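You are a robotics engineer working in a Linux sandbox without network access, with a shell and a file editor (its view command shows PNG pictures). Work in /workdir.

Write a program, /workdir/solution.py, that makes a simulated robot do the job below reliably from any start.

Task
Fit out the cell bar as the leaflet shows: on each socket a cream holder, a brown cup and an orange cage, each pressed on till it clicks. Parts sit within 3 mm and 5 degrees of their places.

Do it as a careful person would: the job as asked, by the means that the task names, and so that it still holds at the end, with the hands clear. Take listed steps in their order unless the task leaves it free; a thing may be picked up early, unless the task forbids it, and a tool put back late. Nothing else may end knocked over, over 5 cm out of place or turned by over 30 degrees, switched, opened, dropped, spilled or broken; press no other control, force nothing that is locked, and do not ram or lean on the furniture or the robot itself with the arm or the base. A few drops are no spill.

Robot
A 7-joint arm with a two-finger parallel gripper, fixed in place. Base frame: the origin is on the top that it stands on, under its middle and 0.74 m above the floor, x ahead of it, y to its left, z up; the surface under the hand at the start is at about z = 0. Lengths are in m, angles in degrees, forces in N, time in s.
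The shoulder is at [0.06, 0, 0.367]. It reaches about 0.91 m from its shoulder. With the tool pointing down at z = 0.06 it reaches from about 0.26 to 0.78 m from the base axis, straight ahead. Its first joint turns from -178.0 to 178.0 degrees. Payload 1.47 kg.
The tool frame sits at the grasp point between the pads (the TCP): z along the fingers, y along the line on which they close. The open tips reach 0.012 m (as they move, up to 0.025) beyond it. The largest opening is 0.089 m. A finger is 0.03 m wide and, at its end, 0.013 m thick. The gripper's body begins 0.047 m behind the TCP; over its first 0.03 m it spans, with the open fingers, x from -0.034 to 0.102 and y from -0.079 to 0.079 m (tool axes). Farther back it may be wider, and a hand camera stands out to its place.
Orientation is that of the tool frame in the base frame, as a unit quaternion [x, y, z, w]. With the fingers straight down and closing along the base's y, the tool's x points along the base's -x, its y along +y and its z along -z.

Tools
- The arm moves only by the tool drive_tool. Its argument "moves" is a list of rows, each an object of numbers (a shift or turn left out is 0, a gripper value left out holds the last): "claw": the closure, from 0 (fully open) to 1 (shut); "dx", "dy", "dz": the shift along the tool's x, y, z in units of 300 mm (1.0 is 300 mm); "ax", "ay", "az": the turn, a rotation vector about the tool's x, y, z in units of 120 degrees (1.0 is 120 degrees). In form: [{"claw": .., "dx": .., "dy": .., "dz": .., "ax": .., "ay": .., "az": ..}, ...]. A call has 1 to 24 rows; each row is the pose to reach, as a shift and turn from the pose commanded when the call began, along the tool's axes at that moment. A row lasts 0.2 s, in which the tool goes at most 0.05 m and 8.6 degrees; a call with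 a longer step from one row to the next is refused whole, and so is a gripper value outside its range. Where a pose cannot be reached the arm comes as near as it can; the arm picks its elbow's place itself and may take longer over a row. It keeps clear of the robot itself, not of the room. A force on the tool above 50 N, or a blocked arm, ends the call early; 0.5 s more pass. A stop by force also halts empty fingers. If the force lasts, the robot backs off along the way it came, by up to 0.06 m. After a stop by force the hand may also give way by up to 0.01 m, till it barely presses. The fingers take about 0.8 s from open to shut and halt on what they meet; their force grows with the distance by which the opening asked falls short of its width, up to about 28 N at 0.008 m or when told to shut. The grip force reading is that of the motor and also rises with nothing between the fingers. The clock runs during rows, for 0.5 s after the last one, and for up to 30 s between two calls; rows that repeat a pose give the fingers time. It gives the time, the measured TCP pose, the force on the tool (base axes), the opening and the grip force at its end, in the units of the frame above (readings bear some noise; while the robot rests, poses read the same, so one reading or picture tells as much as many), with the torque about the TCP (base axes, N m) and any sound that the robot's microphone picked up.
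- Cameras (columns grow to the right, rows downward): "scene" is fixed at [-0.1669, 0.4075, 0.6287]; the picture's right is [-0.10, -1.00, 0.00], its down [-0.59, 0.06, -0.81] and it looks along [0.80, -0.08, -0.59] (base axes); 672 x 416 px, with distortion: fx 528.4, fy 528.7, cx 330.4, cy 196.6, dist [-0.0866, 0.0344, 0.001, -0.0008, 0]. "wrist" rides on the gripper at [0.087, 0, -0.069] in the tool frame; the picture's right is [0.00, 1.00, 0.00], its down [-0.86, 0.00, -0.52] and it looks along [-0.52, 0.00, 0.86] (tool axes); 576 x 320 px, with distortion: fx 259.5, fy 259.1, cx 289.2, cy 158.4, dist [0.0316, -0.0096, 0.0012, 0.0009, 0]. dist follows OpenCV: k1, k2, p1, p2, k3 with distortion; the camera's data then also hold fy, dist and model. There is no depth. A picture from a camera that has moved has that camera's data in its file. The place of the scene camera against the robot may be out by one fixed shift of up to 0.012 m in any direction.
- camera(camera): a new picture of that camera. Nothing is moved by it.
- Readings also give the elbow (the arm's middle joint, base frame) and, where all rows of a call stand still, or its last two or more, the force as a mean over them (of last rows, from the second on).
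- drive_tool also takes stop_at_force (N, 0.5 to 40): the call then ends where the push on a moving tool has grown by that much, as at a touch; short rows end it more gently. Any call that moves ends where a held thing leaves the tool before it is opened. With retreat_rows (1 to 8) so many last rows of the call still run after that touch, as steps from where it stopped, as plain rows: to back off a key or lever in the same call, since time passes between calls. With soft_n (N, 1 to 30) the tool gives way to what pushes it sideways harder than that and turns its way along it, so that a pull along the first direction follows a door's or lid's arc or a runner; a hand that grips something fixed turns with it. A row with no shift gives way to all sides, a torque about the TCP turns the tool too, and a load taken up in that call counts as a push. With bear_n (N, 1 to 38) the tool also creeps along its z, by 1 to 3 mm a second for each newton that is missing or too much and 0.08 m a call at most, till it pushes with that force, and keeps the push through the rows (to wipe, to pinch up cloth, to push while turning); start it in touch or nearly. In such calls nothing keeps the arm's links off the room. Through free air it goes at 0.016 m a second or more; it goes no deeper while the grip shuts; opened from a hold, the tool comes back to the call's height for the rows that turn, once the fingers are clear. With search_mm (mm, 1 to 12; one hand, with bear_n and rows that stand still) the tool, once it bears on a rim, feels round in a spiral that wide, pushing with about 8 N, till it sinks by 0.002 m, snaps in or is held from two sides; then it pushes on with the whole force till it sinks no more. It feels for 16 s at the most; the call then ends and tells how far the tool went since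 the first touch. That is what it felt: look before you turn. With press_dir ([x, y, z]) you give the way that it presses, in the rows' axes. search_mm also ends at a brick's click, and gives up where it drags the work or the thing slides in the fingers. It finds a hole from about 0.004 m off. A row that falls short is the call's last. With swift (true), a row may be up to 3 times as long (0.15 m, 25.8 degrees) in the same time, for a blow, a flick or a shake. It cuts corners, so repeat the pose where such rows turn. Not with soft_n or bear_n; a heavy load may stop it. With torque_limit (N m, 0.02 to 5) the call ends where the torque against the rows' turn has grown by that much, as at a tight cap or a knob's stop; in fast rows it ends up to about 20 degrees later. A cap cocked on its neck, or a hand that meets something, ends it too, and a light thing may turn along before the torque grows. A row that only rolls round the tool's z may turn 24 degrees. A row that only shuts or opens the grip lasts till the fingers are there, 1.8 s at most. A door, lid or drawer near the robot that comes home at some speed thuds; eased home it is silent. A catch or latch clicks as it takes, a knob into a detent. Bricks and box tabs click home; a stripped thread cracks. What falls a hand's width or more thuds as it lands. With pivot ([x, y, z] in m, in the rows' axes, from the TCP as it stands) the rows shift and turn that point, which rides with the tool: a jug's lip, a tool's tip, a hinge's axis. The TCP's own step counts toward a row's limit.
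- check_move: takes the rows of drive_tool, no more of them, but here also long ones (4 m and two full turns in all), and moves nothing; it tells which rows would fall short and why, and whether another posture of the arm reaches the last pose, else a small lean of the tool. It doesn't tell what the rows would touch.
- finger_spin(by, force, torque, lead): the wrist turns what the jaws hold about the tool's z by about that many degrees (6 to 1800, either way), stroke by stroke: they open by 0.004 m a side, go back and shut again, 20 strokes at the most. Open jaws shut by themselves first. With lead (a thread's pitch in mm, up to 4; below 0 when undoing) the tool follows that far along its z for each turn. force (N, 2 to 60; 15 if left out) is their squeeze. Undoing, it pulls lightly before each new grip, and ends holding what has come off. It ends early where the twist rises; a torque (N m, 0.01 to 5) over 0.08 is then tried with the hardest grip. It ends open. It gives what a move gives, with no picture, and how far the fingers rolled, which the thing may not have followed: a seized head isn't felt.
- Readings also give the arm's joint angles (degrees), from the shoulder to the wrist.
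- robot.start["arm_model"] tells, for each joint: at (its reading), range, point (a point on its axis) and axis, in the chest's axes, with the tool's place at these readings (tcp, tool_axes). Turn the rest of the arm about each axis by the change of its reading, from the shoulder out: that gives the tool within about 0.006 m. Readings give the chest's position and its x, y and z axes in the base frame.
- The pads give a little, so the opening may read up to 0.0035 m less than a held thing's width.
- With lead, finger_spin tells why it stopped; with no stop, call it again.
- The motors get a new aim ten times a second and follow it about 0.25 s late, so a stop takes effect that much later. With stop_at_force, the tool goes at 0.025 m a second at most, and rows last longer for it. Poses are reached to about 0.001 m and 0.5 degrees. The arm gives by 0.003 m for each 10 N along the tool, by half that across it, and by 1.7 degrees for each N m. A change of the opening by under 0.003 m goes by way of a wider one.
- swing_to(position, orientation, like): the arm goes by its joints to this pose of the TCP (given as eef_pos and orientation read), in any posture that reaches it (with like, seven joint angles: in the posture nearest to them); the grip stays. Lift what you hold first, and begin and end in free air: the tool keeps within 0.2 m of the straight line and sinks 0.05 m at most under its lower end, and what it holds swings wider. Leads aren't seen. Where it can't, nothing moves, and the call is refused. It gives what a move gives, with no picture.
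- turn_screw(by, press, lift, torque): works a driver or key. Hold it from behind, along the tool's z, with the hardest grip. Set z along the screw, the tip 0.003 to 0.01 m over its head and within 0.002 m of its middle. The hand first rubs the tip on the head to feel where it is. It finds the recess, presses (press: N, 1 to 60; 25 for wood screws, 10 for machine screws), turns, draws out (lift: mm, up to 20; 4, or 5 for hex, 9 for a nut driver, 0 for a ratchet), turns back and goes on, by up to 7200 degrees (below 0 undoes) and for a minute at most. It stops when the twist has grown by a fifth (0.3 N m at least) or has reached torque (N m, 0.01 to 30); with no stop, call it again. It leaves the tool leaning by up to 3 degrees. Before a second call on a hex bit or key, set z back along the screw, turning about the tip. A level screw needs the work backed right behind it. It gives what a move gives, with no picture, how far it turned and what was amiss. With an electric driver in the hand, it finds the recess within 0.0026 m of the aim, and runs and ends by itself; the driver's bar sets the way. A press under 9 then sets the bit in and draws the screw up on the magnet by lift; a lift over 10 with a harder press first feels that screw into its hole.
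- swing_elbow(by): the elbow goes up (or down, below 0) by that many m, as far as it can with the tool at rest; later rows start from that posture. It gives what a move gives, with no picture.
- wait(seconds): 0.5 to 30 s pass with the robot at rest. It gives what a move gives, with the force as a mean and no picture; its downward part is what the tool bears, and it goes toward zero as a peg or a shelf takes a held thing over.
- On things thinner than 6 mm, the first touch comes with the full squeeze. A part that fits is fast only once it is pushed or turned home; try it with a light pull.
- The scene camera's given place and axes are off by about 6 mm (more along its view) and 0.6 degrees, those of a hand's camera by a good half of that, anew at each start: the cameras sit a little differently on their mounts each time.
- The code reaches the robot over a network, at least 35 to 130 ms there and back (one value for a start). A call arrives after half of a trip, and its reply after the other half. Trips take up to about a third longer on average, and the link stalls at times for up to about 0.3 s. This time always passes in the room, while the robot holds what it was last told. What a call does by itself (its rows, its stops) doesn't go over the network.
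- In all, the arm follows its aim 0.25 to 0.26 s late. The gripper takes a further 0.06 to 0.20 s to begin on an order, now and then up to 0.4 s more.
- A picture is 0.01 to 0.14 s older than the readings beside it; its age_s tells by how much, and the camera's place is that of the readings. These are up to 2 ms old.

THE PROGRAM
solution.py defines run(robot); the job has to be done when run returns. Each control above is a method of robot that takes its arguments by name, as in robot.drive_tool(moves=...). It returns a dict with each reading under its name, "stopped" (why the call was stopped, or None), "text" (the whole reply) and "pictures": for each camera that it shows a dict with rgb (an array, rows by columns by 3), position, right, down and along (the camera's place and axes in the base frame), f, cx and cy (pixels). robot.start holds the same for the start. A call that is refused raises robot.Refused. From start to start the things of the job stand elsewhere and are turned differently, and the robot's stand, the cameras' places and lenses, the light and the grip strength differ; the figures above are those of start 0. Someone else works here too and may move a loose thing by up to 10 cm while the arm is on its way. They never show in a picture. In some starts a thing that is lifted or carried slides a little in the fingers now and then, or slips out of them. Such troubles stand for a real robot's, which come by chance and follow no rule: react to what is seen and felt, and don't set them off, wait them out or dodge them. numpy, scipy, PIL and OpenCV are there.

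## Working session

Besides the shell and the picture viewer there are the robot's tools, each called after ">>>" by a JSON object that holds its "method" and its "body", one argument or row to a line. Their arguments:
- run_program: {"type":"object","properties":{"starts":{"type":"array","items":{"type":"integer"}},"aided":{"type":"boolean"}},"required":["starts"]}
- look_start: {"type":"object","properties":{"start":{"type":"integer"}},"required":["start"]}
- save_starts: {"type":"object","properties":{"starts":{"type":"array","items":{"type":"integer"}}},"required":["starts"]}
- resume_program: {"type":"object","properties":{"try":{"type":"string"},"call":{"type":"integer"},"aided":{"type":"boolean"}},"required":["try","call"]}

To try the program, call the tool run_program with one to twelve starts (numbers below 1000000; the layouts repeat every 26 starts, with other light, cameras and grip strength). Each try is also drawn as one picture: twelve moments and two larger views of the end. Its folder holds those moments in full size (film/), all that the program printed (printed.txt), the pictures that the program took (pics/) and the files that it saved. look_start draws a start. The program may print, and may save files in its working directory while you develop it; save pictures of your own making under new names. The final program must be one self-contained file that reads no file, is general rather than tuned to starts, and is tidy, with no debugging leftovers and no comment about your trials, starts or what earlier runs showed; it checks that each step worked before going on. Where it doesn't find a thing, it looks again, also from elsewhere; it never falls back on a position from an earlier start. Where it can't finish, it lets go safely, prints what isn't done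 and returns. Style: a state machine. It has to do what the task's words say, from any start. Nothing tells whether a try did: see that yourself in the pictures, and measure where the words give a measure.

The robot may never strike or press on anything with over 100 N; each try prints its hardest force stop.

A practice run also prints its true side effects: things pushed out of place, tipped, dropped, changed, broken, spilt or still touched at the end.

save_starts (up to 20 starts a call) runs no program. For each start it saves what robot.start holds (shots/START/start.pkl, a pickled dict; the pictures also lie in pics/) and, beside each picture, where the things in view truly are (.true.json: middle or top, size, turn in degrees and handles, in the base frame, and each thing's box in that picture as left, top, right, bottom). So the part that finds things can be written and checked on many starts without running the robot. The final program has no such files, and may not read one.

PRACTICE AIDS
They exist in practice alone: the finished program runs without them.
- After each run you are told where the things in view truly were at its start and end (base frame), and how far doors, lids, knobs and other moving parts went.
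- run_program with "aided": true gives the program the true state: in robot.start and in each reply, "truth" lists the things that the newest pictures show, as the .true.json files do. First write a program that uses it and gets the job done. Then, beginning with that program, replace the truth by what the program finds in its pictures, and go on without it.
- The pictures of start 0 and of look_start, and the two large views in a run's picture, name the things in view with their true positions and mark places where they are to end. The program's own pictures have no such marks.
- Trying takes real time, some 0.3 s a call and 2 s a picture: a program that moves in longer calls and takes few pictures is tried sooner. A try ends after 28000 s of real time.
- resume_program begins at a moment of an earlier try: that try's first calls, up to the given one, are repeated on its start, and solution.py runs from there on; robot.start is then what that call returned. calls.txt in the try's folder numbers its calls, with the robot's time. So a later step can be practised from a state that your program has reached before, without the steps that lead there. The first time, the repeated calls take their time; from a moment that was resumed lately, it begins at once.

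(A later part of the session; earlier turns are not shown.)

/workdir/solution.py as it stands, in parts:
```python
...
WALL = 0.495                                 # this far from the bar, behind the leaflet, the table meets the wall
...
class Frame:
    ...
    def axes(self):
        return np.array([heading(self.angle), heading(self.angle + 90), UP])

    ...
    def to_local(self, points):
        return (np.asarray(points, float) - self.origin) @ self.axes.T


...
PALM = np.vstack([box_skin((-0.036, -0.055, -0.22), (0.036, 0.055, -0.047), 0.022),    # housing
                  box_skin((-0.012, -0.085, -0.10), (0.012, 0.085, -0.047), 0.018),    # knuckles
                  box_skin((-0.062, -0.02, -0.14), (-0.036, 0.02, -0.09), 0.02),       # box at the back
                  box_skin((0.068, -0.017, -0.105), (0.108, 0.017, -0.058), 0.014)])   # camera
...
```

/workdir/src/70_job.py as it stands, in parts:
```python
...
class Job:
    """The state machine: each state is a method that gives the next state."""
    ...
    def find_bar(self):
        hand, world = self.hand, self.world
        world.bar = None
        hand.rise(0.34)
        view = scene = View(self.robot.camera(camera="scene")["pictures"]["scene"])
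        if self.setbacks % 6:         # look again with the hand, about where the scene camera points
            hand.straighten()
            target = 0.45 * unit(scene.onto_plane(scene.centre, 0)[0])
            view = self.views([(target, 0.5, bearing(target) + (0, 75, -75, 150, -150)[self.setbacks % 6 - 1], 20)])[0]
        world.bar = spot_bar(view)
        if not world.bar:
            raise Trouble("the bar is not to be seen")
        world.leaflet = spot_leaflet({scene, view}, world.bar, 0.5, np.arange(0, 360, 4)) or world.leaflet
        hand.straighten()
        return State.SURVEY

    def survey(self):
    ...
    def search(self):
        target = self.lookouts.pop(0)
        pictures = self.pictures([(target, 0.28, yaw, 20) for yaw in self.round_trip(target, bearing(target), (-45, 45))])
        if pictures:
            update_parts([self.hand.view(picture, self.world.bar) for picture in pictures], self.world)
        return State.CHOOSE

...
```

>>> {"method": "run_program", "body": {
  "starts": [7,3,15],
  "aided": true
}}

```text
start 7: the program ran to its end; ended at 44 s after 29 calls; force stops 0; side effects: none; picture: runs/046_start7/film.png
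truly, at the start (base frame, m): cup holder middle [0.629, 0.089, 0.008], turned -30.0 degrees; cell cup middle [0.431, -0.054, 0.008], turned -35.0 degrees; queen cage middle [0.445, 0.17, 0.034], turned -166.0 degrees; cup holder middle [0.595, 0.215, 0.008], turned -54.0 degrees; cell cup middle [0.669, 0.092, 0.008], turned -100.0 degrees; queen cage middle [0.372, -0.01, 0.034], turned -177.0 degrees; cup holder middle [0.477, 0.228, 0.008], turned -175.0 degrees; cell cup middle [0.589, 0.169, 0.008], turned 86.0 degrees; queen cage middle [0.473, -0.028, 0.034], turned -122.0 degrees; cup holder middle [0.175, 0.252, 0.008], turned 149.0 degrees; cell cup middle [0.304, 0.205, 0.008], turned -118.0 degrees; queen cage middle [0.565, -0.079, 0.034], turned -105.0 degrees; cup holder middle [0.535, 0.154, 0.008], turned -173.0 degrees; cell cup middle [0.16, 0.036, 0.008], turned 10.0 degrees; queen cage middle [0.358, -0.063, 0.034], turned 159.0 degrees; cell bar leaflet middle [0.442, -0.266, 0.133], turned -166.0 degrees
truly, at the end (base frame, m): cup holder middle [0.629, 0.089, 0.008], turned -30.0 degrees; cell cup middle [0.431, -0.054, 0.008], turned -35.0 degrees; queen cage middle [0.445, 0.17, 0.034], turned -166.0 degrees; cup holder middle [0.595, 0.215, 0.008], turned -54.0 degrees; cell cup middle [0.669, 0.092, 0.008], turned -100.0 degrees; queen cage middle [0.372, -0.01, 0.034], turned -177.0 degrees; cup holder middle [0.477, 0.228, 0.008], turned -175.0 degrees; cell cup middle [0.589, 0.169, 0.008], turned 86.0 degrees; queen cage middle [0.473, -0.028, 0.034], turned -122.0 degrees; cup holder middle [0.175, 0.252, 0.008], turned 149.0 degrees; cell cup middle [0.304, 0.205, 0.008], turned -118.0 degrees; queen cage middle [0.565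, -0.079, 0.034], turned -105.0 degrees; cup holder middle [0.535, 0.154, 0.008], turned -173.0 degrees; cell cup middle [0.16, 0.036, 0.008], turned 10.0 degrees; queen cage middle [0.358, -0.063, 0.034], turned 159.0 degrees; cell bar leaflet middle [0.442, -0.266, 0.133], turned -166.0 degrees
1: [0.39 0.08] 177 [ 0.42 -0.17] | 2: [0.39 0.08] 177 [ 0.43 -0.17] | 3: [0.39 0.08] 3 [ 0.42 -0.17] | 1: [0.39 0.08] 0 [ 0.42 -0.17]
Frame(origin=array([0.38940329, 0.0743872 , 0.        ]), angle=np.float64(-0.01636887621161892)) Frame(origin=array([ 0.42017871, -0.17561159,  0.        ]), angle=194.0) 15

start 3: the program ran to its end; ended at 42 s after 29 calls; force stops 0; side effects: none; picture: runs/046_start3/film.png
truly, at the start (base frame, m): cup holder middle [0.38, -0.66, 0.008], turned -177.0 degrees; cell cup middle [0.135, -0.462, 0.008], turned -3.0 degrees; queen cage middle [0.097, -0.665, 0.034], turned -62.0 degrees; cup holder middle [0.335, -0.625, 0.008], turned -132.0 degrees; cell cup middle [0.239, -0.186, 0.008], turned -106.0 degrees; queen cage middle [0.317, -0.359, 0.034], turned 66.0 degrees; cup holder middle [0.347, -0.539, 0.008], turned -141.0 degrees; cell cup middle [0.263, -0.711, 0.008], turned 151.0 degrees; queen cage middle [0.201, -0.211, 0.034], turned -93.0 degrees; cup holder middle [0.36, -0.49, 0.008], turned -154.0 degrees; cell cup middle [0.098, -0.489, 0.008], turned -171.0 degrees; queen cage middle [0.071, -0.403, 0.034], turned 80.0 degrees; cup holder middle [0.095, -0.194, 0.008], turned 89.0 degrees; cell cup middle [0.31, -0.434, 0.008], turned -139.0 degrees; queen cage middle [0.389, -0.348, 0.034], turned -32.0 degrees; cell bar leaflet middle [-0.103, -0.406, 0.133], turned 89.0 degrees
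truly, at the end (base frame, m): cup holder middle [0.38, -0.66, 0.008], turned -177.0 degrees; cell cup middle [0.135, -0.462, 0.008], turned -3.0 degrees; queen cage middle [0.097, -0.665, 0.034], turned -62.0 degrees; cup holder middle [0.335, -0.625, 0.008], turned -132.0 degrees; cell cup middle [0.239, -0.186, 0.008], turned -106.0 degrees; queen cage middle [0.317, -0.359, 0.034], turned 66.0 degrees; cup holder middle [0.347, -0.539, 0.008], turned -141.0 degrees; cell cup middle [0.263, -0.711, 0.008], turned 151.0 degrees; queen cage middle [0.201, -0.211, 0.034], turned -93.0 degrees; cup holder middle [0.36, -0.49, 0.008], turned -154.0 degrees; cell cup middle [0.098, -0.489, 0.008], turned -171.0 degrees; queen cage middle [0.071, -0.403, 0.034], turned 80.0 degrees; cup holder middle [0.095, -0.194, 0.008], turned 89.0 degrees; cell cup middle [0.31, -0.434, 0.008], turned -139.0 degrees; queen cage middle [0.389, -0.348, 0.034], turned -32.0 degrees; cell bar leaflet middle [-0.103, -0.406, 0.133], turned 89.0 degrees
1: [ 0.22 -0.44] 87 [-0.01 -0.41] | 2: [ 0.23 -0.44] 93 [-0.   -0.41] | 3: [ 0.22 -0.44] 87 [-0.01 -0.4 ] | 1: [ 0.22 -0.44] 87 [-0.01 -0.41]
Frame(origin=array([ 0.22442741, -0.44111273,  0.        ]), angle=np.float64(89.94703443268445)) Frame(origin=array([-0.0103537, -0.411477 ,  0.       ]), angle=89.0) 14

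start 15: the program ran to its end; ended at 43 s after 29 calls; force stops 0; side effects: none; picture: runs/046_start15/film.png
truly, at the start (base frame, m): cup holder middle [0.416, -0.106, 0.008], turned 111.0 degrees; cell cup middle [0.437, 0.128, 0.008], turned -47.0 degrees; queen cage middle [0.498, 0.124, 0.034], turned 163.0 degrees; cup holder middle [0.291, 0.121, 0.008], turned 39.0 degrees; cell cup middle [0.383, 0.105, 0.008], turned 100.0 degrees; queen cage middle [0.362, -0.097, 0.034], turned -180.0 degrees; cup holder middle [0.239, 0.117, 0.008], turned 101.0 degrees; cell cup middle [0.255, -0.067, 0.008], turned -155.0 degrees; queen cage middle [0.309, 0.167, 0.034], turned -85.0 degrees; cup holder middle [0.552, 0.167, 0.008], turned 119.0 degrees; cell cup middle [0.306, 0.079, 0.008], turned -83.0 degrees; queen cage middle [0.207, -0.113, 0.034], turned 61.0 degrees; cup holder middle [0.576, 0.112, 0.008], turned -36.0 degrees; cell cup middle [0.205, 0.171, 0.008], turned -16.0 degrees; queen cage middle [0.169, -0.01, 0.034], turned -107.0 degrees
truly, at the end (base frame, m): cup holder middle [0.416, -0.106, 0.008], turned 111.0 degrees; cell cup middle [0.437, 0.128, 0.008], turned -47.0 degrees; queen cage middle [0.498, 0.124, 0.034], turned 163.0 degrees; cup holder middle [0.291, 0.121, 0.008], turned 39.0 degrees; cell cup middle [0.383, 0.105, 0.008], turned 100.0 degrees; queen cage middle [0.362, -0.097, 0.034], turned -180.0 degrees; cup holder middle [0.239, 0.117, 0.008], turned 101.0 degrees; cell cup middle [0.255, -0.067, 0.008], turned -155.0 degrees; queen cage middle [0.309, 0.167, 0.034], turned -85.0 degrees; cup holder middle [0.552, 0.167, 0.008], turned 119.0 degrees; cell cup middle [0.306,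 0.079, 0.008], turned -83.0 degrees; queen cage middle [0.207, -0.113, 0.034], turned 61.0 degrees; cup holder middle [0.576, 0.112, 0.008], turned -36.0 degrees; cell cup middle [0.205, 0.171, 0.008], turned -16.0 degrees; queen cage middle [0.169, -0.01, 0.034], turned -107.0 degrees; cell bar leaflet middle [0.384, -0.312, 0.133], turned 168.0 degrees
1: [0.39 0.03] 177 [ 0.4  -0.22] | 2: [0.39 0.03] 177 [ 0.4  -0.22] | 3: [0.4  0.02] 3 [ 0.4  -0.22] | 1: [0.39 0.03] 177 [ 0.4  -0.22]
Frame(origin=array([0.39044226, 0.024561  , 0.        ]), angle=np.float64(180.04952225500656)) Frame(origin=array([ 0.39096223, -0.21532337,  0.        ]), angle=168.0) 15
```

View /workdir/v/a.png

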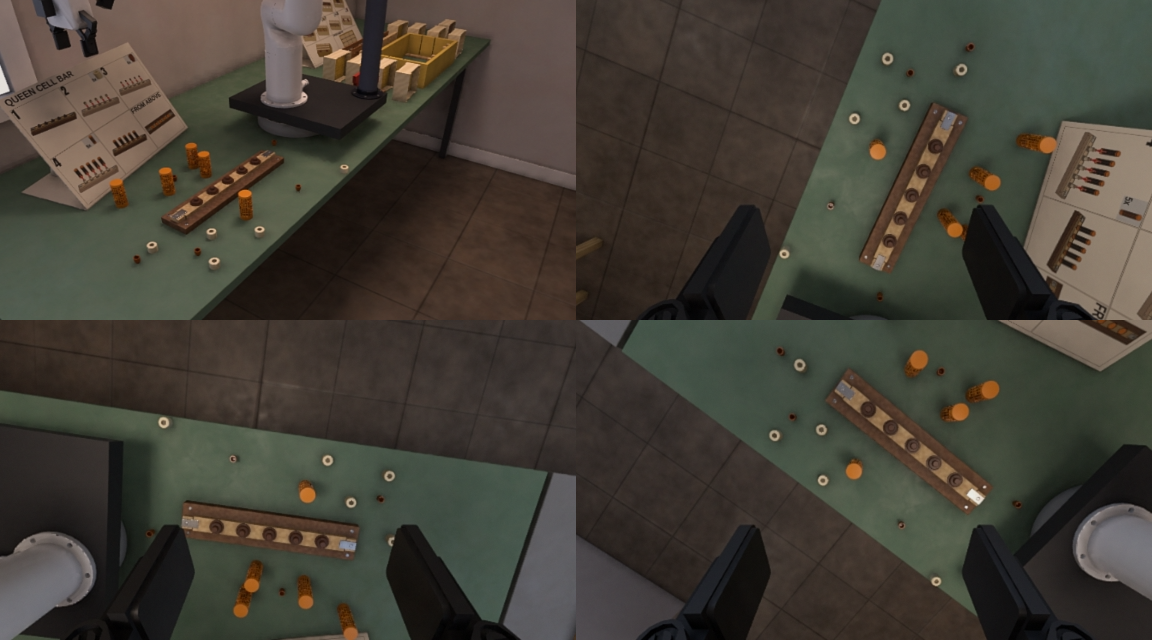

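```bash
cd /workdir && sed -i 's/spot_leaflet({scene, view}, /spot_leaflet([scene, view], /' src/70_job.py
cat > exp/e12.py <<'E'


def run(robot):
    job = Job(robot)
    w, hand, notes, depth = job.world, job.hand, [], [0]
    read = hand.read
    def spy(reply):
        read(reply)
        if "leant" in reply["text"] or reply["stopped"]:
            notes.append((reply["eef_pos"], reply["stopped"]))
        if job.surveyed:
            depth.append(w.bar.to_local(hand.pose.position + PALM @ hand.pose.axes.T)[:, 1] * np.sign(w.bar.to_local(w.leaflet.origin)[1]))
        return reply
    hand.read = spy
    job.find_bar(); job.survey()
    n = len(job.lookouts)
    while job.lookouts:
        try:
            job.search()
        except Trouble as t:
            print(t)
    print("lookouts", n, "parts", len(w.parts), "deepest %.3f" % max(np.max(d) for d in depth), notes)
E
cat src/*.py exp/e12.py > solution.py
```

```text
(no output)
```

>>> {"method": "run_program", "body": {
  "starts": [99,4,19,3,8],
  "aided": true
}}

```text
start 99: the program ran to its end; ended at 90 s after 59 calls; force stops 0; side effects: none; picture: runs/047_start99/film.png
truly, at the start (base frame, m): cup holder middle [0.764, 0.27, 0.008], turned -140.0 degrees; cell cup middle [0.801, 0.37, 0.008], turned 21.0 degrees; queen cage middle [0.277, 0.157, 0.034], turned -43.0 degrees; cup holder middle [0.248, 0.346, 0.008], turned 43.0 degrees; cell cup middle [0.356, 0.36, 0.008], turned 116.0 degrees; queen cage middle [0.657, 0.127, 0.034], turned 19.0 degrees; cup holder middle [0.608, 0.407, 0.008], turned 74.0 degrees; cell cup middle [0.44, 0.423, 0.008], turned -64.0 degrees; queen cage middle [0.549, 0.409, 0.034], turned 13.0 degrees; cup holder middle [0.331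, 0.183, 0.008], turned -94.0 degrees; cell cup middle [0.288, 0.363, 0.008], turned 128.0 degrees; queen cage middle [0.467, 0.218, 0.034], turned -148.0 degrees; cup holder middle [0.46, 0.366, 0.008], turned -44.0 degrees; cell cup middle [0.389, 0.385, 0.008], turned -88.0 degrees; queen cage middle [0.491, 0.138, 0.034], turned 155.0 degrees; cell bar leaflet middle [0.545, -0.04, 0.133], turned 175.0 degrees
truly, at the end (base frame, m): cup holder middle [0.764, 0.27, 0.008], turned -140.0 degrees; cell cup middle [0.801, 0.37, 0.008], turned 21.0 degrees; queen cage middle [0.277, 0.157, 0.034], turned -43.0 degrees; cup holder middle [0.248, 0.346, 0.008], turned 43.0 degrees; cell cup middle [0.356, 0.36, 0.008], turned 116.0 degrees; queen cage middle [0.657, 0.127, 0.034], turned 19.0 degrees; cup holder middle [0.608, 0.407, 0.008], turned 74.0 degrees; cell cup middle [0.44, 0.423, 0.008], turned -64.0 degrees; queen cage middle [0.549, 0.409, 0.034], turned 13.0 degrees; cup holder middle [0.331, 0.183, 0.008], turned -94.0 degrees; cell cup middle [0.288, 0.363, 0.008], turned 128.0 degrees; queen cage middle [0.467, 0.218, 0.034], turned -148.0 degrees; cup holder middle [0.46, 0.366, 0.008], turned -44.0 degrees; cell cup middle [0.389, 0.385, 0.008], turned -88.0 degrees; queen cage middle [0.491, 0.138, 0.034], turned 155.0 degrees; wedge block middle [-0.13, 0.305, 0.025], turned 180.0 degrees
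lookouts 10 parts 15 deepest 0.275 []

start 4: the program ran to its end; ended at 99 s after 62 calls; force stops 0; side effects: none; picture: runs/047_start4/film.png
truly, at the start (base frame, m): cup holder middle [0.734, 0.254, 0.008], turned 170.0 degrees; cell cup middle [0.681, 0.326, 0.008], turned 153.0 degrees; queen cage middle [0.649, 0.369, 0.034], turned -97.0 degrees; cup holder middle [0.323, 0.211, 0.008], turned 130.0 degrees; cell cup middle [0.578, 0.113, 0.008], turned -76.0 degrees; queen cage middle [0.249, 0.183, 0.034], turned 63.0 degrees; cup holder middle [0.66, 0.162, 0.008], turned 159.0 degrees; cell cup middle [0.603, 0.349, 0.008], turned 171.0 degrees; queen cage middle [0.43, 0.186, 0.034], turned -122.0 degrees; cup holder middle [0.428, 0.36, 0.008], turned -105.0 degrees; cell cup middle [0.446, 0.109, 0.008], turned 80.0 degrees; queen cage middle [0.518, 0.19, 0.034], turned 94.0 degrees; cup holder middle [0.319, 0.365, 0.008], turned 5.0 degrees; cell cup middle [0.474, 0.204, 0.008], turned 75.0 degrees; queen cage middle [0.566, 0.182, 0.034], turned 162.0 degrees; cell bar leaflet middle [0.552, -0.064, 0.133], turned -171.0 degrees
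truly, at the end (base frame, m): cup holder middle [0.734, 0.254, 0.008], turned 170.0 degrees; cell cup middle [0.681, 0.326, 0.008], turned 153.0 degrees; queen cage middle [0.649, 0.369, 0.034], turned -97.0 degrees; cup holder middle [0.323, 0.211, 0.008], turned 130.0 degrees; cell cup middle [0.578, 0.113, 0.008], turned -76.0 degrees; queen cage middle [0.249, 0.183, 0.034], turned 63.0 degrees; cup holder middle [0.66, 0.162, 0.008], turned 159.0 degrees; cell cup middle [0.603, 0.349, 0.008], turned 171.0 degrees; queen cage middle [0.43, 0.186, 0.034], turned -122.0 degrees; cup holder middle [0.428, 0.36, 0.008], turned -105.0 degrees; cell cup middle [0.446, 0.109, 0.008], turned 80.0 degrees; queen cage middle [0.518, 0.19, 0.034], turned 94.0 degrees; cup holder middle [0.319, 0.365, 0.008], turned 5.0 degrees; cell cup middle [0.474, 0.204, 0.008], turned 75.0 degrees; queen cage middle [0.566, 0.182, 0.034], turned 162.0 degrees; wedge block middle [-0.13, 0.305, 0.025], turned 180.0 degrees
lookouts 11 parts 15 deepest 0.293 []

start 19: the program ran to its end; ended at 103 s after 64 calls; force stops 0; side effects: none; picture: runs/047_start19/film.png
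truly, at the start (base frame, m): cup holder middle [0.234, 0.538, 0.008], turned 73.0 degrees; cell cup middle [0.312, 0.704, 0.008], turned -139.0 degrees; queen cage middle [0.316, 0.456, 0.034], turned 53.0 degrees; cup holder middle [0.009, 0.381, 0.008], turned -116.0 degrees; cell cup middle [-0.024, 0.54, 0.008], turned 9.0 degrees; queen cage middle [0.388, 0.541, 0.034], turned -137.0 degrees; cup holder middle [0.093, 0.296, 0.008], turned 88.0 degrees; cell cup middle [0.007, 0.551, 0.008], turned 41.0 degrees; queen cage middle [0.344, 0.731, 0.034], turned -110.0 degrees; cup holder middle [0.19, 0.448, 0.008], turned -70.0 degrees; cell cup middle [-0.015, 0.469, 0.008], turned 24.0 degrees; queen cage middle [0.368, 0.619, 0.034], turned -24.0 degrees; cup holder middle [0.138, 0.665, 0.008], turned -10.0 degrees; cell cup middle [0.145, 0.367, 0.008], turned 153.0 degrees; queen cage middle [0.065, 0.559, 0.034], turned -115.0 degrees; cell bar leaflet middle [0.43, 0.34, 0.133], turned -125.0 degrees
truly, at the end (base frame, m): cup holder middle [0.234, 0.538, 0.008], turned 73.0 degrees; cell cup middle [0.312, 0.704, 0.008], turned -139.0 degrees; queen cage middle [0.316, 0.456, 0.034], turned 53.0 degrees; cup holder middle [0.009, 0.381, 0.008], turned -116.0 degrees; cell cup middle [-0.024, 0.54, 0.008], turned 9.0 degrees; queen cage middle [0.388, 0.541, 0.034], turned -137.0 degrees; cup holder middle [0.093, 0.296, 0.008], turned 88.0 degrees; cell cup middle [0.007, 0.551, 0.008], turned 41.0 degrees; queen cage middle [0.344, 0.731, 0.034], turned -110.0 degrees; cup holder middle [0.19, 0.448, 0.008], turned -70.0 degrees; cell cup middle [-0.015, 0.469, 0.008], turned 24.0 degrees; queen cage middle [0.368, 0.619, 0.034], turned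 -24.0 degrees; cup holder middle [0.138, 0.665, 0.008], turned -10.0 degrees; cell cup middle [0.145, 0.367, 0.008], turned 153.0 degrees; queen cage middle [0.065, 0.559, 0.034], turned -115.0 degrees; cell bar leaflet middle [0.43, 0.34, 0.133], turned -125.0 degrees
lookouts 12 parts 15 deepest 0.391 []

start 3: the program ran to its end; ended at 102 s after 62 calls; force stops 0; side effects: none; picture: runs/047_start3/film.png
truly, at the start (base frame, m): cup holder middle [0.38, -0.66, 0.008], turned -177.0 degrees; cell cup middle [0.135, -0.462, 0.008], turned -3.0 degrees; queen cage middle [0.097, -0.665, 0.034], turned -62.0 degrees; cup holder middle [0.335, -0.625, 0.008], turned -132.0 degrees; cell cup middle [0.239, -0.186, 0.008], turned -106.0 degrees; queen cage middle [0.317, -0.359, 0.034], turned 66.0 degrees; cup holder middle [0.347, -0.539, 0.008], turned -141.0 degrees; cell cup middle [0.263, -0.711, 0.008], turned 151.0 degrees; queen cage middle [0.201, -0.211, 0.034], turned -93.0 degrees; cup holder middle [0.36, -0.49, 0.008], turned -154.0 degrees; cell cup middle [0.098, -0.489, 0.008], turned -171.0 degrees; queen cage middle [0.071, -0.403, 0.034], turned 80.0 degrees; cup holder middle [0.095, -0.194, 0.008], turned 89.0 degrees; cell cup middle [0.31, -0.434, 0.008], turned -139.0 degrees; queen cage middle [0.389, -0.348, 0.034], turned -32.0 degrees; cell bar leaflet middle [-0.103, -0.406, 0.133], turned 89.0 degrees
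truly, at the end (base frame, m): cup holder middle [0.38, -0.66, 0.008], turned -177.0 degrees; cell cup middle [0.135, -0.462, 0.008], turned -3.0 degrees; queen cage middle [0.097, -0.665, 0.034], turned -62.0 degrees; cup holder middle [0.335, -0.625, 0.008], turned -132.0 degrees; cell cup middle [0.239, -0.186, 0.008], turned -106.0 degrees; queen cage middle [0.317, -0.359, 0.034], turned 66.0 degrees; cup holder middle [0.347, -0.539, 0.008], turned -141.0 degrees; cell cup middle [0.263, -0.711, 0.008], turned 151.0 degrees; queen cage middle [0.201, -0.211, 0.034], turned -93.0 degrees; cup holder middle [0.36, -0.49, 0.008], turned -154.0 degrees; cell cup middle [0.098, -0.489, 0.008], turned -171.0 degrees; queen cage middle [0.071, -0.403, 0.034], turned 80.0 degrees; cup holder middle [0.095, -0.194, 0.008], turned 89.0 degrees; cell cup middle [0.31, -0.434, 0.008], turned -139.0 degrees; queen cage middle [0.389, -0.348, 0.034], turned -32.0 degrees; wedge block middle [0.255, 0.18, 0.025], turned 90.0 degrees
lookouts 11 parts 15 deepest 0.330 []

start 8: the program ran to its end; ended at 100 s after 62 calls; force stops 0; side effects: none; picture: runs/047_start8/film.png
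truly, at the start (base frame, m): cup holder middle [0.368, 0.198, 0.008], turned 51.0 degrees; cell cup middle [0.386, 0.436, 0.008], turned 78.0 degrees; queen cage middle [0.617, 0.411, 0.034], turned -124.0 degrees; cup holder middle [0.324, 0.2, 0.008], turned -53.0 degrees; cell cup middle [0.215, 0.432, 0.008], turned 168.0 degrees; queen cage middle [0.303, 0.405, 0.034], turned 146.0 degrees; cup holder middle [0.466, 0.188, 0.008], turned 34.0 degrees; cell cup middle [0.587, 0.268, 0.008], turned 26.0 degrees; queen cage middle [0.484, 0.356, 0.034], turned -66.0 degrees; cup holder middle [0.432, 0.108, 0.008], turned 123.0 degrees; cell cup middle [0.353, 0.369, 0.008], turned -122.0 degrees; queen cage middle [0.317, 0.112, 0.034], turned -17.0 degrees; cup holder middle [0.264, 0.205, 0.008], turned 33.0 degrees; cell cup middle [0.492, 0.088, 0.008], turned 91.0 degrees; queen cage middle [0.548, 0.132, 0.034], turned 59.0 degrees; cell bar leaflet middle [0.397, -0.056, 0.133], turned 176.0 degrees
truly, at the end (base frame, m): cup holder middle [0.368, 0.198, 0.008], turned 51.0 degrees; cell cup middle [0.386, 0.436, 0.008], turned 78.0 degrees; queen cage middle [0.617, 0.411, 0.034], turned -124.0 degrees; cup holder middle [0.324, 0.2, 0.008], turned -53.0 degrees; cell cup middle [0.215, 0.432, 0.008], turned 168.0 degrees; queen cage middle [0.303, 0.405, 0.034], turned 146.0 degrees; cup holder middle [0.466, 0.188, 0.008], turned 34.0 degrees; cell cup middle [0.587, 0.268, 0.008], turned 26.0 degrees; queen cage middle [0.484, 0.356, 0.034], turned -66.0 degrees; cup holder middle [0.432, 0.108, 0.008], turned 123.0 degrees; cell cup middle [0.353, 0.369, 0.008], turned -122.0 degrees; queen cage middle [0.317, 0.112, 0.034], turned -17.0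 degrees; cup holder middle [0.264, 0.205, 0.008], turned 33.0 degrees; cell cup middle [0.492, 0.088, 0.008], turned 91.0 degrees; queen cage middle [0.548, 0.132, 0.034], turned 59.0 degrees; wedge block middle [-0.23, 0.305, 0.025], turned 180.0 degrees
lookouts 11 parts 15 deepest 0.263 []
```

```bash
cd /workdir && cat src/*.py > solution.py && cp solution.py final_v2.py && rm -rf src_v6 && cp -r src src_v6 && timeout 550 python t31.py 2>&1 | cut -c1-150
```

```text
0 n15 21s tot 4 
1 n14 21s tot 13 
2 n14 23s tot 35 
3 n15 26s tot 12 
4 n15 21s tot 7 
5 n15 32s tot 35 cage t-30 c7.1 | cage t-30 c7.0
6 n15 23s tot 8 
7 n15 27s tot 18 cup t-30 c9.6
8 n15 24s tot 2 
9 n15 25s tot 9 
10 n15 24s tot 10 
11 n15 26s tot 15 
12 n15 25s tot 14 
13 n15 26s tot 18 cup t-30 c8.1
14 n15 24s tot 11 
15 n15 29s tot 35 cage t-30 c8.8
16 n15 30s tot 34 cup t-30 c7.7 | cup FREE[0.208 0.015] t-20 c4.0
17 n15 27s tot 24 
18 n15 27s tot 18 
19 n15 22s tot 8 
20 n15 25s tot 9 
21 n15 28s tot 7 cup FREE[0.801 0.37 ] t40 c8.7
22 n15 23s tot 5 
23 n15 25s tot 17 
24 n15 24s tot 19 
25 n15 24s tot 13 
```

```bash
cd /workdir && cmp solution.py final_v2.py && echo same && wc -l solution.py && python3 -c "import ast;ast.parse(open('solution.py').read());print('parses')" && grep -n "truth\|open(\|pickle" solution.py | head
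```

```text
same
1603 solution.py
parses
175:    def in_the_open(self):
669:        rows, columns = np.nonzero(core & view.in_the_open())
```

>>> {"method": "run_program", "body": {
  "starts": [110,111,112,113,114,115,116,117,118,119,120,121],
  "aided": false
}}

```text
start 110: the program ran to its end; ended at 452 s after 258 calls; force stops 0; side effects: none; picture: runs/048_start110/film.png
truly, at the start (base frame, m): cup holder middle [0.504, 0.123, 0.008], turned 72.0 degrees; cell cup middle [0.447, 0.296, 0.008], turned -104.0 degrees; queen cage middle [0.702, 0.346, 0.034], turned 158.0 degrees; cup holder middle [0.202, 0.215, 0.008], turned -87.0 degrees; cell cup middle [0.364, 0.353, 0.008], turned -167.0 degrees; queen cage middle [0.713, 0.186, 0.034], turned -140.0 degrees; cup holder middle [0.378, 0.173, 0.008], turned 165.0 degrees; cell cup middle [0.687, 0.089, 0.008], turned -109.0 degrees; queen cage middle [0.501, 0.344, 0.034], turned -142.0 degrees; cup holder middle [0.614, 0.361, 0.008], turned 91.0 degrees; cell cup middle [0.671, 0.202, 0.008], turned 177.0 degrees; queen cage middle [0.365, 0.119, 0.034], turned 157.0 degrees; cup holder middle [0.676, 0.294, 0.008], turned 35.0 degrees; cell cup middle [0.304, 0.115, 0.008], turned -20.0 degrees; queen cage middle [0.422, 0.34, 0.034], turned -54.0 degrees; cell bar leaflet middle [0.504, -0.113, 0.133], turned -179.0 degrees
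truly, at the end (base frame, m): queen cage middle [0.54, 0.225, 0.065], turned 158.0 degrees; queen cage middle [0.39, 0.225, 0.065], turned -70.0 degrees; queen cage middle [0.34, 0.225, 0.065], turned -141.0 degrees; queen cage middle [0.49, 0.225, 0.065], turned 166.0 degrees; queen cage middle [0.44, 0.225, 0.065], turned -53.0 degrees; cell bar leaflet middle [0.504, -0.113, 0.133], turned -179.0 degrees
All five holders, cups and cages are on.

start 111: the program ran to its end; ended at 469 s after 254 calls; force stops 0; side effects: none; picture: runs/048_start111/film.png
truly, at the start (base frame, m): cup holder middle [0.629, 0.089, 0.008], turned -30.0 degrees; cell cup middle [0.431, -0.054, 0.008], turned -35.0 degrees; queen cage middle [0.445, 0.17, 0.034], turned -166.0 degrees; cup holder middle [0.595, 0.215, 0.008], turned -54.0 degrees; cell cup middle [0.669, 0.092, 0.008], turned -100.0 degrees; queen cage middle [0.372, -0.01, 0.034], turned -177.0 degrees; cup holder middle [0.477, 0.228, 0.008], turned -175.0 degrees; cell cup middle [0.589, 0.169, 0.008], turned 86.0 degrees; queen cage middle [0.473, -0.028, 0.034], turned -122.0 degrees; cup holder middle [0.175, 0.252, 0.008], turned 149.0 degrees; cell cup middle [0.304, 0.205, 0.008], turned -118.0 degrees; queen cage middle [0.565, -0.079, 0.034], turned -105.0 degrees; cup holder middle [0.535, 0.154, 0.008], turned -173.0 degrees; cell cup middle [0.16, 0.036, 0.008], turned 10.0 degrees; queen cage middle [0.358, -0.063, 0.034], turned 159.0 degrees; cell bar leaflet middle [0.442, -0.266, 0.133], turned -166.0 degrees
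truly, at the end (base frame, m): queen cage middle [0.39, 0.075, 0.065], turned -175.0 degrees; queen cage middle [0.34, 0.075, 0.065], turned -177.0 degrees; queen cage middle [0.44, 0.075, 0.065], turned -103.0 degrees; queen cage middle [0.29, 0.075, 0.065], turned -165.0 degrees; queen cage middle [0.49, 0.075, 0.065], turned 179.0 degrees; cell bar leaflet middle [0.442, -0.266, 0.133], turned -166.0 degrees
All five holders, cups and cages are on.

start 112: the program ran to its end; ended at 468 s after 257 calls; force stops 0; side effects: none; picture: runs/048_start112/film.png
truly, at the start (base frame, m): cup holder middle [0.368, 0.198, 0.008], turned 51.0 degrees; cell cup middle [0.386, 0.436, 0.008], turned 78.0 degrees; queen cage middle [0.617, 0.411, 0.034], turned -124.0 degrees; cup holder middle [0.324, 0.2, 0.008], turned -53.0 degrees; cell cup middle [0.215, 0.432, 0.008], turned 168.0 degrees; queen cage middle [0.303, 0.405, 0.034], turned 146.0 degrees; cup holder middle [0.466, 0.188, 0.008], turned 34.0 degrees; cell cup middle [0.587, 0.268, 0.008], turned 26.0 degrees; queen cage middle [0.484, 0.356, 0.034], turned -66.0 degrees; cup holder middle [0.432, 0.108, 0.008], turned 123.0 degrees; cell cup middle [0.353, 0.369, 0.008], turned -122.0 degrees; queen cage middle [0.317, 0.112, 0.034], turned -17.0 degrees; cup holder middle [0.264, 0.205, 0.008], turned 33.0 degrees; cell cup middle [0.492, 0.088, 0.008], turned 91.0 degrees; queen cage middle [0.548, 0.132, 0.034], turned 59.0 degrees; cell bar leaflet middle [0.397, -0.056, 0.133], turned 176.0 degrees
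truly, at the end (base frame, m): queen cage middle [0.29, 0.275, 0.065], turned -115.0 degrees; queen cage middle [0.34, 0.275, 0.065], turned 156.0 degrees; queen cage middle [0.44, 0.275, 0.065], turned -67.0 degrees; queen cage middle [0.49, 0.275, 0.065], turned -7.0 degrees; queen cage middle [0.39, 0.275, 0.065], turned 89.0 degrees; cell bar leaflet middle [0.397, -0.056, 0.133], turned 176.0 degrees
All five holders, cups and cages are on.

start 113: the program ran to its end; ended at 529 s after 282 calls; force stops 0; side effects: none; picture: runs/048_start113/film.png
truly, at the start (base frame, m): cup holder middle [0.677, 0.205, 0.008], turned -38.0 degrees; cell cup middle [0.401, 0.236, 0.008], turned -37.0 degrees; queen cage middle [0.451, -0.047, 0.034], turned -56.0 degrees; cup holder middle [0.606, -0.006, 0.008], turned 115.0 degrees; cell cup middle [0.542, -0.052, 0.008], turned 2.0 degrees; queen cage middle [0.215, 0.063, 0.034], turned 80.0 degrees; cup holder middle [0.647, 0.044, 0.008], turned -135.0 degrees; cell cup middle [0.32, -0.041, 0.008], turned 69.0 degrees; queen cage middle [0.331, 0.181, 0.034], turned -21.0 degrees; cup holder middle [0.632, 0.175, 0.008], turned -55.0 degrees; cell cup middle [0.407, 0.135, 0.008], turned 13.0 degrees; queen cage middle [0.442, 0.007, 0.034], turned 7.0 degrees; cup holder middle [0.472, 0.223, 0.008], turned 137.0 degrees; cell cup middle [0.65, 0.114, 0.008], turned 128.0 degrees; queen cage middle [0.364, -0.035, 0.034], turned -13.0 degrees
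truly, at the end (base frame, m): queen cage middle [0.44, 0.075, 0.065], turned -37.0 degrees; queen cage middle [0.54, 0.075, 0.065], turned 60.0 degrees; queen cage middle [0.34, 0.075, 0.065], turned -41.0 degrees; queen cage middle [0.49, 0.075, 0.065], turned 16.0 degrees; queen cage middle [0.39, 0.075, 0.065], turned 87.0 degrees; cell bar leaflet middle [0.508, -0.226, 0.133], turned -173.0 degrees
TAKE: the fingers closed to 0.1 mm, but not on a loose holder
CHOOSE: there is no way to bring a holder to socket 5
STUDY: the arm cannot get to where it has to look
STUDY: the arm cannot get to where it has to look
All five holders, cups and cages are on.

start 114: the program ran to its end; ended at 450 s after 258 calls; force stops 0; side effects: none; picture: runs/048_start114/film.png
truly, at the start (base frame, m): cup holder middle [0.315, 0.177, 0.008], turned -26.0 degrees; cell cup middle [0.403, 0.182, 0.008], turned -18.0 degrees; queen cage middle [0.466, 0.165, 0.034], turned 147.0 degrees; cup holder middle [0.421, -0.022, 0.008], turned -163.0 degrees; cell cup middle [0.328, -0.067, 0.008], turned 94.0 degrees; queen cage middle [0.586, 0.224, 0.034], turned -32.0 degrees; cup holder middle [0.437, -0.066, 0.008], turned 53.0 degrees; cell cup middle [0.55, -0.003, 0.008], turned -146.0 degrees; queen cage middle [0.661, 0.062, 0.034], turned 105.0 degrees; cup holder middle [0.365, 0.195, 0.008], turned 72.0 degrees; cell cup middle [0.602, -0.055, 0.008], turned 87.0 degrees; queen cage middle [0.368, -0.109, 0.034], turned -12.0 degrees; cup holder middle [0.606, 0.166, 0.008], turned -140.0 degrees; cell cup middle [0.473, 0.028, 0.008], turned -25.0 degrees; queen cage middle [0.3, -0.013, 0.034], turned 131.0 degrees; cell bar leaflet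 middle [0.338, -0.255, 0.133], turned -180.0 degrees
truly, at the end (base frame, m): queen cage middle [0.49, 0.075, 0.065], turned 137.0 degrees; queen cage middle [0.44, 0.075, 0.065], turned -42.0 degrees; queen cage middle [0.39, 0.075, 0.065], turned 126.0 degrees; queen cage middle [0.34, 0.075, 0.065], turned 18.0 degrees; queen cage middle [0.54, 0.075, 0.065], turned 144.0 degrees; cell bar leaflet middle [0.338, -0.255, 0.133], turned -180.0 degrees
All five holders, cups and cages are on.

start 115: the program ran to its end; ended at 467 s after 256 calls; force stops 0; side effects: none; picture: runs/048_start115/film.png
truly, at the start (base frame, m): cup holder middle [0.451, 0.059, 0.008], turned -140.0 degrees; cell cup middle [0.373, 0.102, 0.008], turned 57.0 degrees; queen cage middle [0.467, -0.024, 0.034], turned -7.0 degrees; cup holder middle [0.633, 0.062, 0.008], turned -169.0 degrees; cell cup middle [0.625, -0.01, 0.008], turned -99.0 degrees; queen cage middle [0.369, 0.017, 0.034], turned -76.0 degrees; cup holder middle [0.202, -0.179, 0.008], turned -62.0 degrees; cell cup middle [0.489, -0.203, 0.008], turned 166.0 degrees; queen cage middle [0.293, 0.003, 0.034], turned 82.0 degrees; cup holder middle [0.539, -0.237, 0.008], turned 125.0 degrees; cell cup middle [0.539, 0.062, 0.008], turned 99.0 degrees; queen cage middle [0.649, -0.054, 0.034], turned -9.0 degrees; cup holder middle [0.527, -0.02, 0.008], turned 120.0 degrees; cell cup middle [0.338, -0.147, 0.008], turned -57.0 degrees; queen cage middle [0.563, -0.188, 0.034], turned -175.0 degrees; cell bar leaflet middle [0.377, -0.401, 0.133], turned 180.0 degrees
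truly, at the end (base frame, m): queen cage middle [0.49, -0.075, 0.065], turned -28.0 degrees; queen cage middle [0.44, -0.075, 0.065], turned -95.0 degrees; queen cage middle [0.54, -0.075, 0.065], turned 71.0 degrees; queen cage middle [0.39, -0.075, 0.065], turned -38.0 degrees; queen cage middle [0.34, -0.075, 0.065], turned -165.0 degrees; cell bar leaflet middle [0.377, -0.401, 0.133], turned 180.0 degrees
All five holders, cups and cages are on.

start 116: the program ran to its end; ended at 487 s after 276 calls; force stops 0; side effects: none; picture: runs/048_start116/film.png
truly, at the start (base frame, m): cup holder middle [0.219, 0.158, 0.008], turned 118.0 degrees; cell cup middle [0.593, 0.125, 0.008], turned 99.0 degrees; queen cage middle [0.374, -0.083, 0.034], turned -16.0 degrees; cup holder middle [0.384, 0.188, 0.008], turned 164.0 degrees; cell cup middle [0.31, 0.146, 0.008], turned -26.0 degrees; queen cage middle [0.438, 0.173, 0.034], turned -123.0 degrees; cup holder middle [0.328, 0.196, 0.008], turned -114.0 degrees; cell cup middle [0.683, 0.229, 0.008], turned -103.0 degrees; queen cage middle [0.721, 0.135, 0.034], turned -127.0 degrees; cup holder middle [0.478, -0.074, 0.008], turned -96.0 degrees; cell cup middle [0.546, 0.004, 0.008], turned -125.0 degrees; queen cage middle [0.202, 0.095, 0.034], turned -1.0 degrees; cup holder middle [0.537, 0.19, 0.008], turned 8.0 degrees; cell cup middle [0.498, 0.167, 0.008], turned 143.0 degrees; queen cage middle [0.326, -0.008, 0.034], turned 28.0 degrees
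truly, at the end (base frame, m): queen cage middle [0.44, 0.075, 0.065], turned 19.0 degrees; queen cage middle [0.39, 0.075, 0.065], turned -113.0 degrees; queen cage middle [0.34, 0.075, 0.065], turned -127.0 degrees; queen cage middle [0.54, 0.075, 0.065], turned -31.0 degrees; queen cage middle [0.49, 0.075, 0.065], turned 48.0 degrees; cell bar leaflet middle [0.39, -0.254, 0.133], turned 171.0 degrees
TAKE: the way up was stopped: stopped in row 7: the held thing left the tool; the commanded pose is now the measured one
All five holders, cups and cages are on.

start 117: the program ran to its end; ended at 445 s after 255 calls; force stops 0; side effects: none; picture: runs/048_start117/film.png
truly, at the start (base frame, m): cup holder middle [0.651, 0.031, 0.008], turned 173.0 degrees; cell cup middle [0.693, 0.032, 0.008], turned -148.0 degrees; queen cage middle [0.303, -0.078, 0.034], turned -61.0 degrees; cup holder middle [0.692, 0.144, 0.008], turned -2.0 degrees; cell cup middle [0.35, 0.081, 0.008], turned 162.0 degrees; queen cage middle [0.417, -0.094, 0.034], turned 97.0 degrees; cup holder middle [0.382, 0.127, 0.008], turned -12.0 degrees; cell cup middle [0.428, 0.169, 0.008], turned 108.0 degrees; queen cage middle [0.515, 0.076, 0.034], turned -46.0 degrees; cup holder middle [0.289, 0.149, 0.008], turned 33.0 degrees; cell cup middle [0.202, -0.001, 0.008], turned 20.0 degrees; queen cage middle [0.639, -0.041, 0.034], turned 54.0 degrees; cup holder middle [0.421, 0.102, 0.008], turned -75.0 degrees; cell cup middle [0.353, -0.139, 0.008], turned -82.0 degrees; queen cage middle [0.208, 0.115, 0.034], turned 80.0 degrees
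truly, at the end (base frame, m): queen cage middle [0.49, 0.025, 0.065], turned -31.0 degrees; queen cage middle [0.34, 0.025, 0.065], turned 117.0 degrees; queen cage middle [0.44, 0.025, 0.065], turned -46.0 degrees; queen cage middle [0.39, 0.025, 0.065], turned 85.0 degrees; queen cage middle [0.54, 0.025, 0.065], turned 41.0 degrees; cell bar leaflet middle [0.474, -0.278, 0.133], turned -179.0 degrees
All five holders, cups and cages are on.

start 118: the program ran to its end; ended at 446 s after 257 calls; force stops 0; side effects: none; picture: runs/048_start118/film.png
truly, at the start (base frame, m): cup holder middle [0.687, 0.163, 0.008], turned -154.0 degrees; cell cup middle [0.583, -0.006, 0.008], turned 119.0 degrees; queen cage middle [0.593, 0.041, 0.034], turned 2.0 degrees; cup holder middle [0.309, 0.192, 0.008], turned 22.0 degrees; cell cup middle [0.417, -0.038, 0.008], turned 158.0 degrees; queen cage middle [0.223, 0.003, 0.034], turned -115.0 degrees; cup holder middle [0.468, 0.24, 0.008], turned -46.0 degrees; cell cup middle [0.277, 0.015, 0.008], turned 141.0 degrees; queen cage middle [0.52, 0.075, 0.034], turned -20.0 degrees; cup holder middle [0.478, 0.197, 0.008], turned -2.0 degrees; cell cup middle [0.375, 0.229, 0.008], turned 142.0 degrees; queen cage middle [0.393, 0.017, 0.034], turned -63.0 degrees; cup holder middle [0.583, 0.196, 0.008], turned -108.0 degrees; cell cup middle [0.538, 0.233, 0.008], turned -87.0 degrees; queen cage middle [0.447, 0.003, 0.034], turned 95.0 degrees; cell bar leaflet middle [0.442, -0.2, 0.133], turned 170.0 degrees
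truly, at the end (base frame, m): queen cage middle [0.39, 0.125, 0.065], turned 92.0 degrees; queen cage middle [0.54, 0.125, 0.065], turned -104.0 degrees; queen cage middle [0.34, 0.125, 0.065], turned 1.0 degrees; queen cage middle [0.49, 0.125, 0.065], turned -53.0 degrees; queen cage middle [0.44, 0.125, 0.065], turned 114.0 degrees; cell bar leaflet middle [0.442, -0.2, 0.133], turned 170.0 degrees
All five holders, cups and cages are on.

start 119: the program ran to its end; ended at 456 s after 255 calls; force stops 0; side effects: none; picture: runs/048_start119/film.png
truly, at the start (base frame, m): cup holder middle [0.416, -0.106, 0.008], turned 111.0 degrees; cell cup middle [0.437, 0.128, 0.008], turned -47.0 degrees; queen cage middle [0.498, 0.124, 0.034], turned 163.0 degrees; cup holder middle [0.291, 0.121, 0.008], turned 39.0 degrees; cell cup middle [0.383, 0.105, 0.008], turned 100.0 degrees; queen cage middle [0.362, -0.097, 0.034], turned -180.0 degrees; cup holder middle [0.239, 0.117, 0.008], turned 101.0 degrees; cell cup middle [0.255, -0.067, 0.008], turned -155.0 degrees; queen cage middle [0.309, 0.167, 0.034], turned -85.0 degrees; cup holder middle [0.552, 0.167, 0.008], turned 119.0 degrees; cell cup middle [0.306, 0.079, 0.008], turned -83.0 degrees; queen cage middle [0.207, -0.113, 0.034], turned 61.0 degrees; cup holder middle [0.576, 0.112, 0.008], turned -36.0 degrees; cell cup middle [0.205, 0.171, 0.008], turned -16.0 degrees; queen cage middle [0.169, -0.01, 0.034], turned -107.0 degrees; cell bar leaflet middle [0.384, -0.312, 0.133], turned 168.0 degrees
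truly, at the end (base frame, m): queen cage middle [0.29, 0.025, 0.065], turned -68.0 degrees; queen cage middle [0.39, 0.025, 0.065], turned -161.0 degrees; queen cage middle [0.34, 0.025, 0.065], turned -115.0 degrees; queen cage middle [0.44, 0.025, 0.065], turned 101.0 degrees; queen cage middle [0.49, 0.025, 0.065], turned -98.0 degrees; cell bar leaflet middle [0.384, -0.312, 0.133], turned 168.0 degrees
All five holders, cups and cages are on.

start 120: the program ran to its end; ended at 510 s after 285 calls; force stops 0; side effects: none; picture: runs/048_start120/film.png
truly, at the start (base frame, m): cup holder middle [0.42, -0.222, 0.008], turned 16.0 degrees; cell cup middle [0.533, -0.136, 0.008], turned -72.0 degrees; queen cage middle [0.593, -0.052, 0.034], turned 0.0 degrees; cup holder middle [0.449, 0.009, 0.008], turned 126.0 degrees; cell cup middle [0.327, -0.136, 0.008], turned 26.0 degrees; queen cage middle [0.261, 0.037, 0.034], turned 42.0 degrees; cup holder middle [0.27, -0.152, 0.008], turned 111.0 degrees; cell cup middle [0.208, 0.015, 0.008], turned -10.0 degrees; queen cage middle [0.456, 0.054, 0.034], turned -168.0 degrees; cup holder middle [0.543, -0.085, 0.008], turned 14.0 degrees; queen cage middle [0.432, -0.152, 0.034], turned 89.0 degrees; cup holder middle [0.341, -0.014, 0.008], turned 30.0 degrees; cell cup middle [0.236, -0.241, 0.008], turned 1.0 degrees; queen cage middle [0.37, -0.2, 0.034], turned -14.0 degrees; cell bar leaflet middle [0.325, -0.404, 0.133], turned 176.0 degrees
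truly, at the end (base frame, m): queen cage middle [0.24, -0.075, 0.065], turned 49.0 degrees; queen cage middle [0.29, -0.075, 0.065], turned 12.0 degrees; queen cage middle [0.34, -0.075, 0.065], turned 172.0 degrees; queen cage middle [0.44, -0.075, 0.065], turned 98.0 degrees; queen cage middle [0.39, -0.075, 0.065], turned 6.0 degrees; cell bar leaflet middle [0.325, -0.404, 0.133], turned 176.0 degrees
All five holders, cups and cages are on.

start 121: the program ran to its end; ended at 503 s after 283 calls; force stops 0; side effects: none; picture: runs/048_start121/film.png
truly, at the start (base frame, m): cup holder middle [0.49, -0.177, 0.008], turned -172.0 degrees; cell cup middle [0.305, 0.062, 0.008], turned 121.0 degrees; queen cage middle [0.533, 0.081, 0.034], turned 180.0 degrees; cup holder middle [0.579, -0.15, 0.008], turned -18.0 degrees; cell cup middle [0.37, -0.11, 0.008], turned -41.0 degrees; queen cage middle [0.337, 0.141, 0.034], turned 102.0 degrees; cup holder middle [0.309, -0.098, 0.008], turned 62.0 degrees; cell cup middle [0.662, 0.039, 0.008], turned -149.0 degrees; queen cage middle [0.649, -0.065, 0.034], turned -108.0 degrees; cup holder middle [0.292, 0.112, 0.008], turned -37.0 degrees; cell cup middle [0.464, -0.105, 0.008], turned -23.0 degrees; queen cage middle [0.367, 0.043, 0.034], turned -128.0 degrees; cup holder middle [0.424, -0.094, 0.008], turned -169.0 degrees; cell cup middle [0.209, -0.109, 0.008], turned -172.0 degrees; queen cage middle [0.221, -0.176, 0.034], turned 97.0 degrees
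truly, at the end (base frame, m): queen cage middle [0.39, -0.025, 0.065], turned 170.0 degrees; queen cage middle [0.34, -0.025, 0.065], turned 72.0 degrees; queen cage middle [0.29, -0.025, 0.065], turned 33.0 degrees; queen cage middle [0.44, -0.025, 0.065], turned -148.0 degrees; queen cage middle [0.49, -0.025, 0.065], turned 136.0 degrees; cell bar leaflet middle [0.466, -0.364, 0.133], turned -169.0 degrees
All five holders, cups and cages are on.
```

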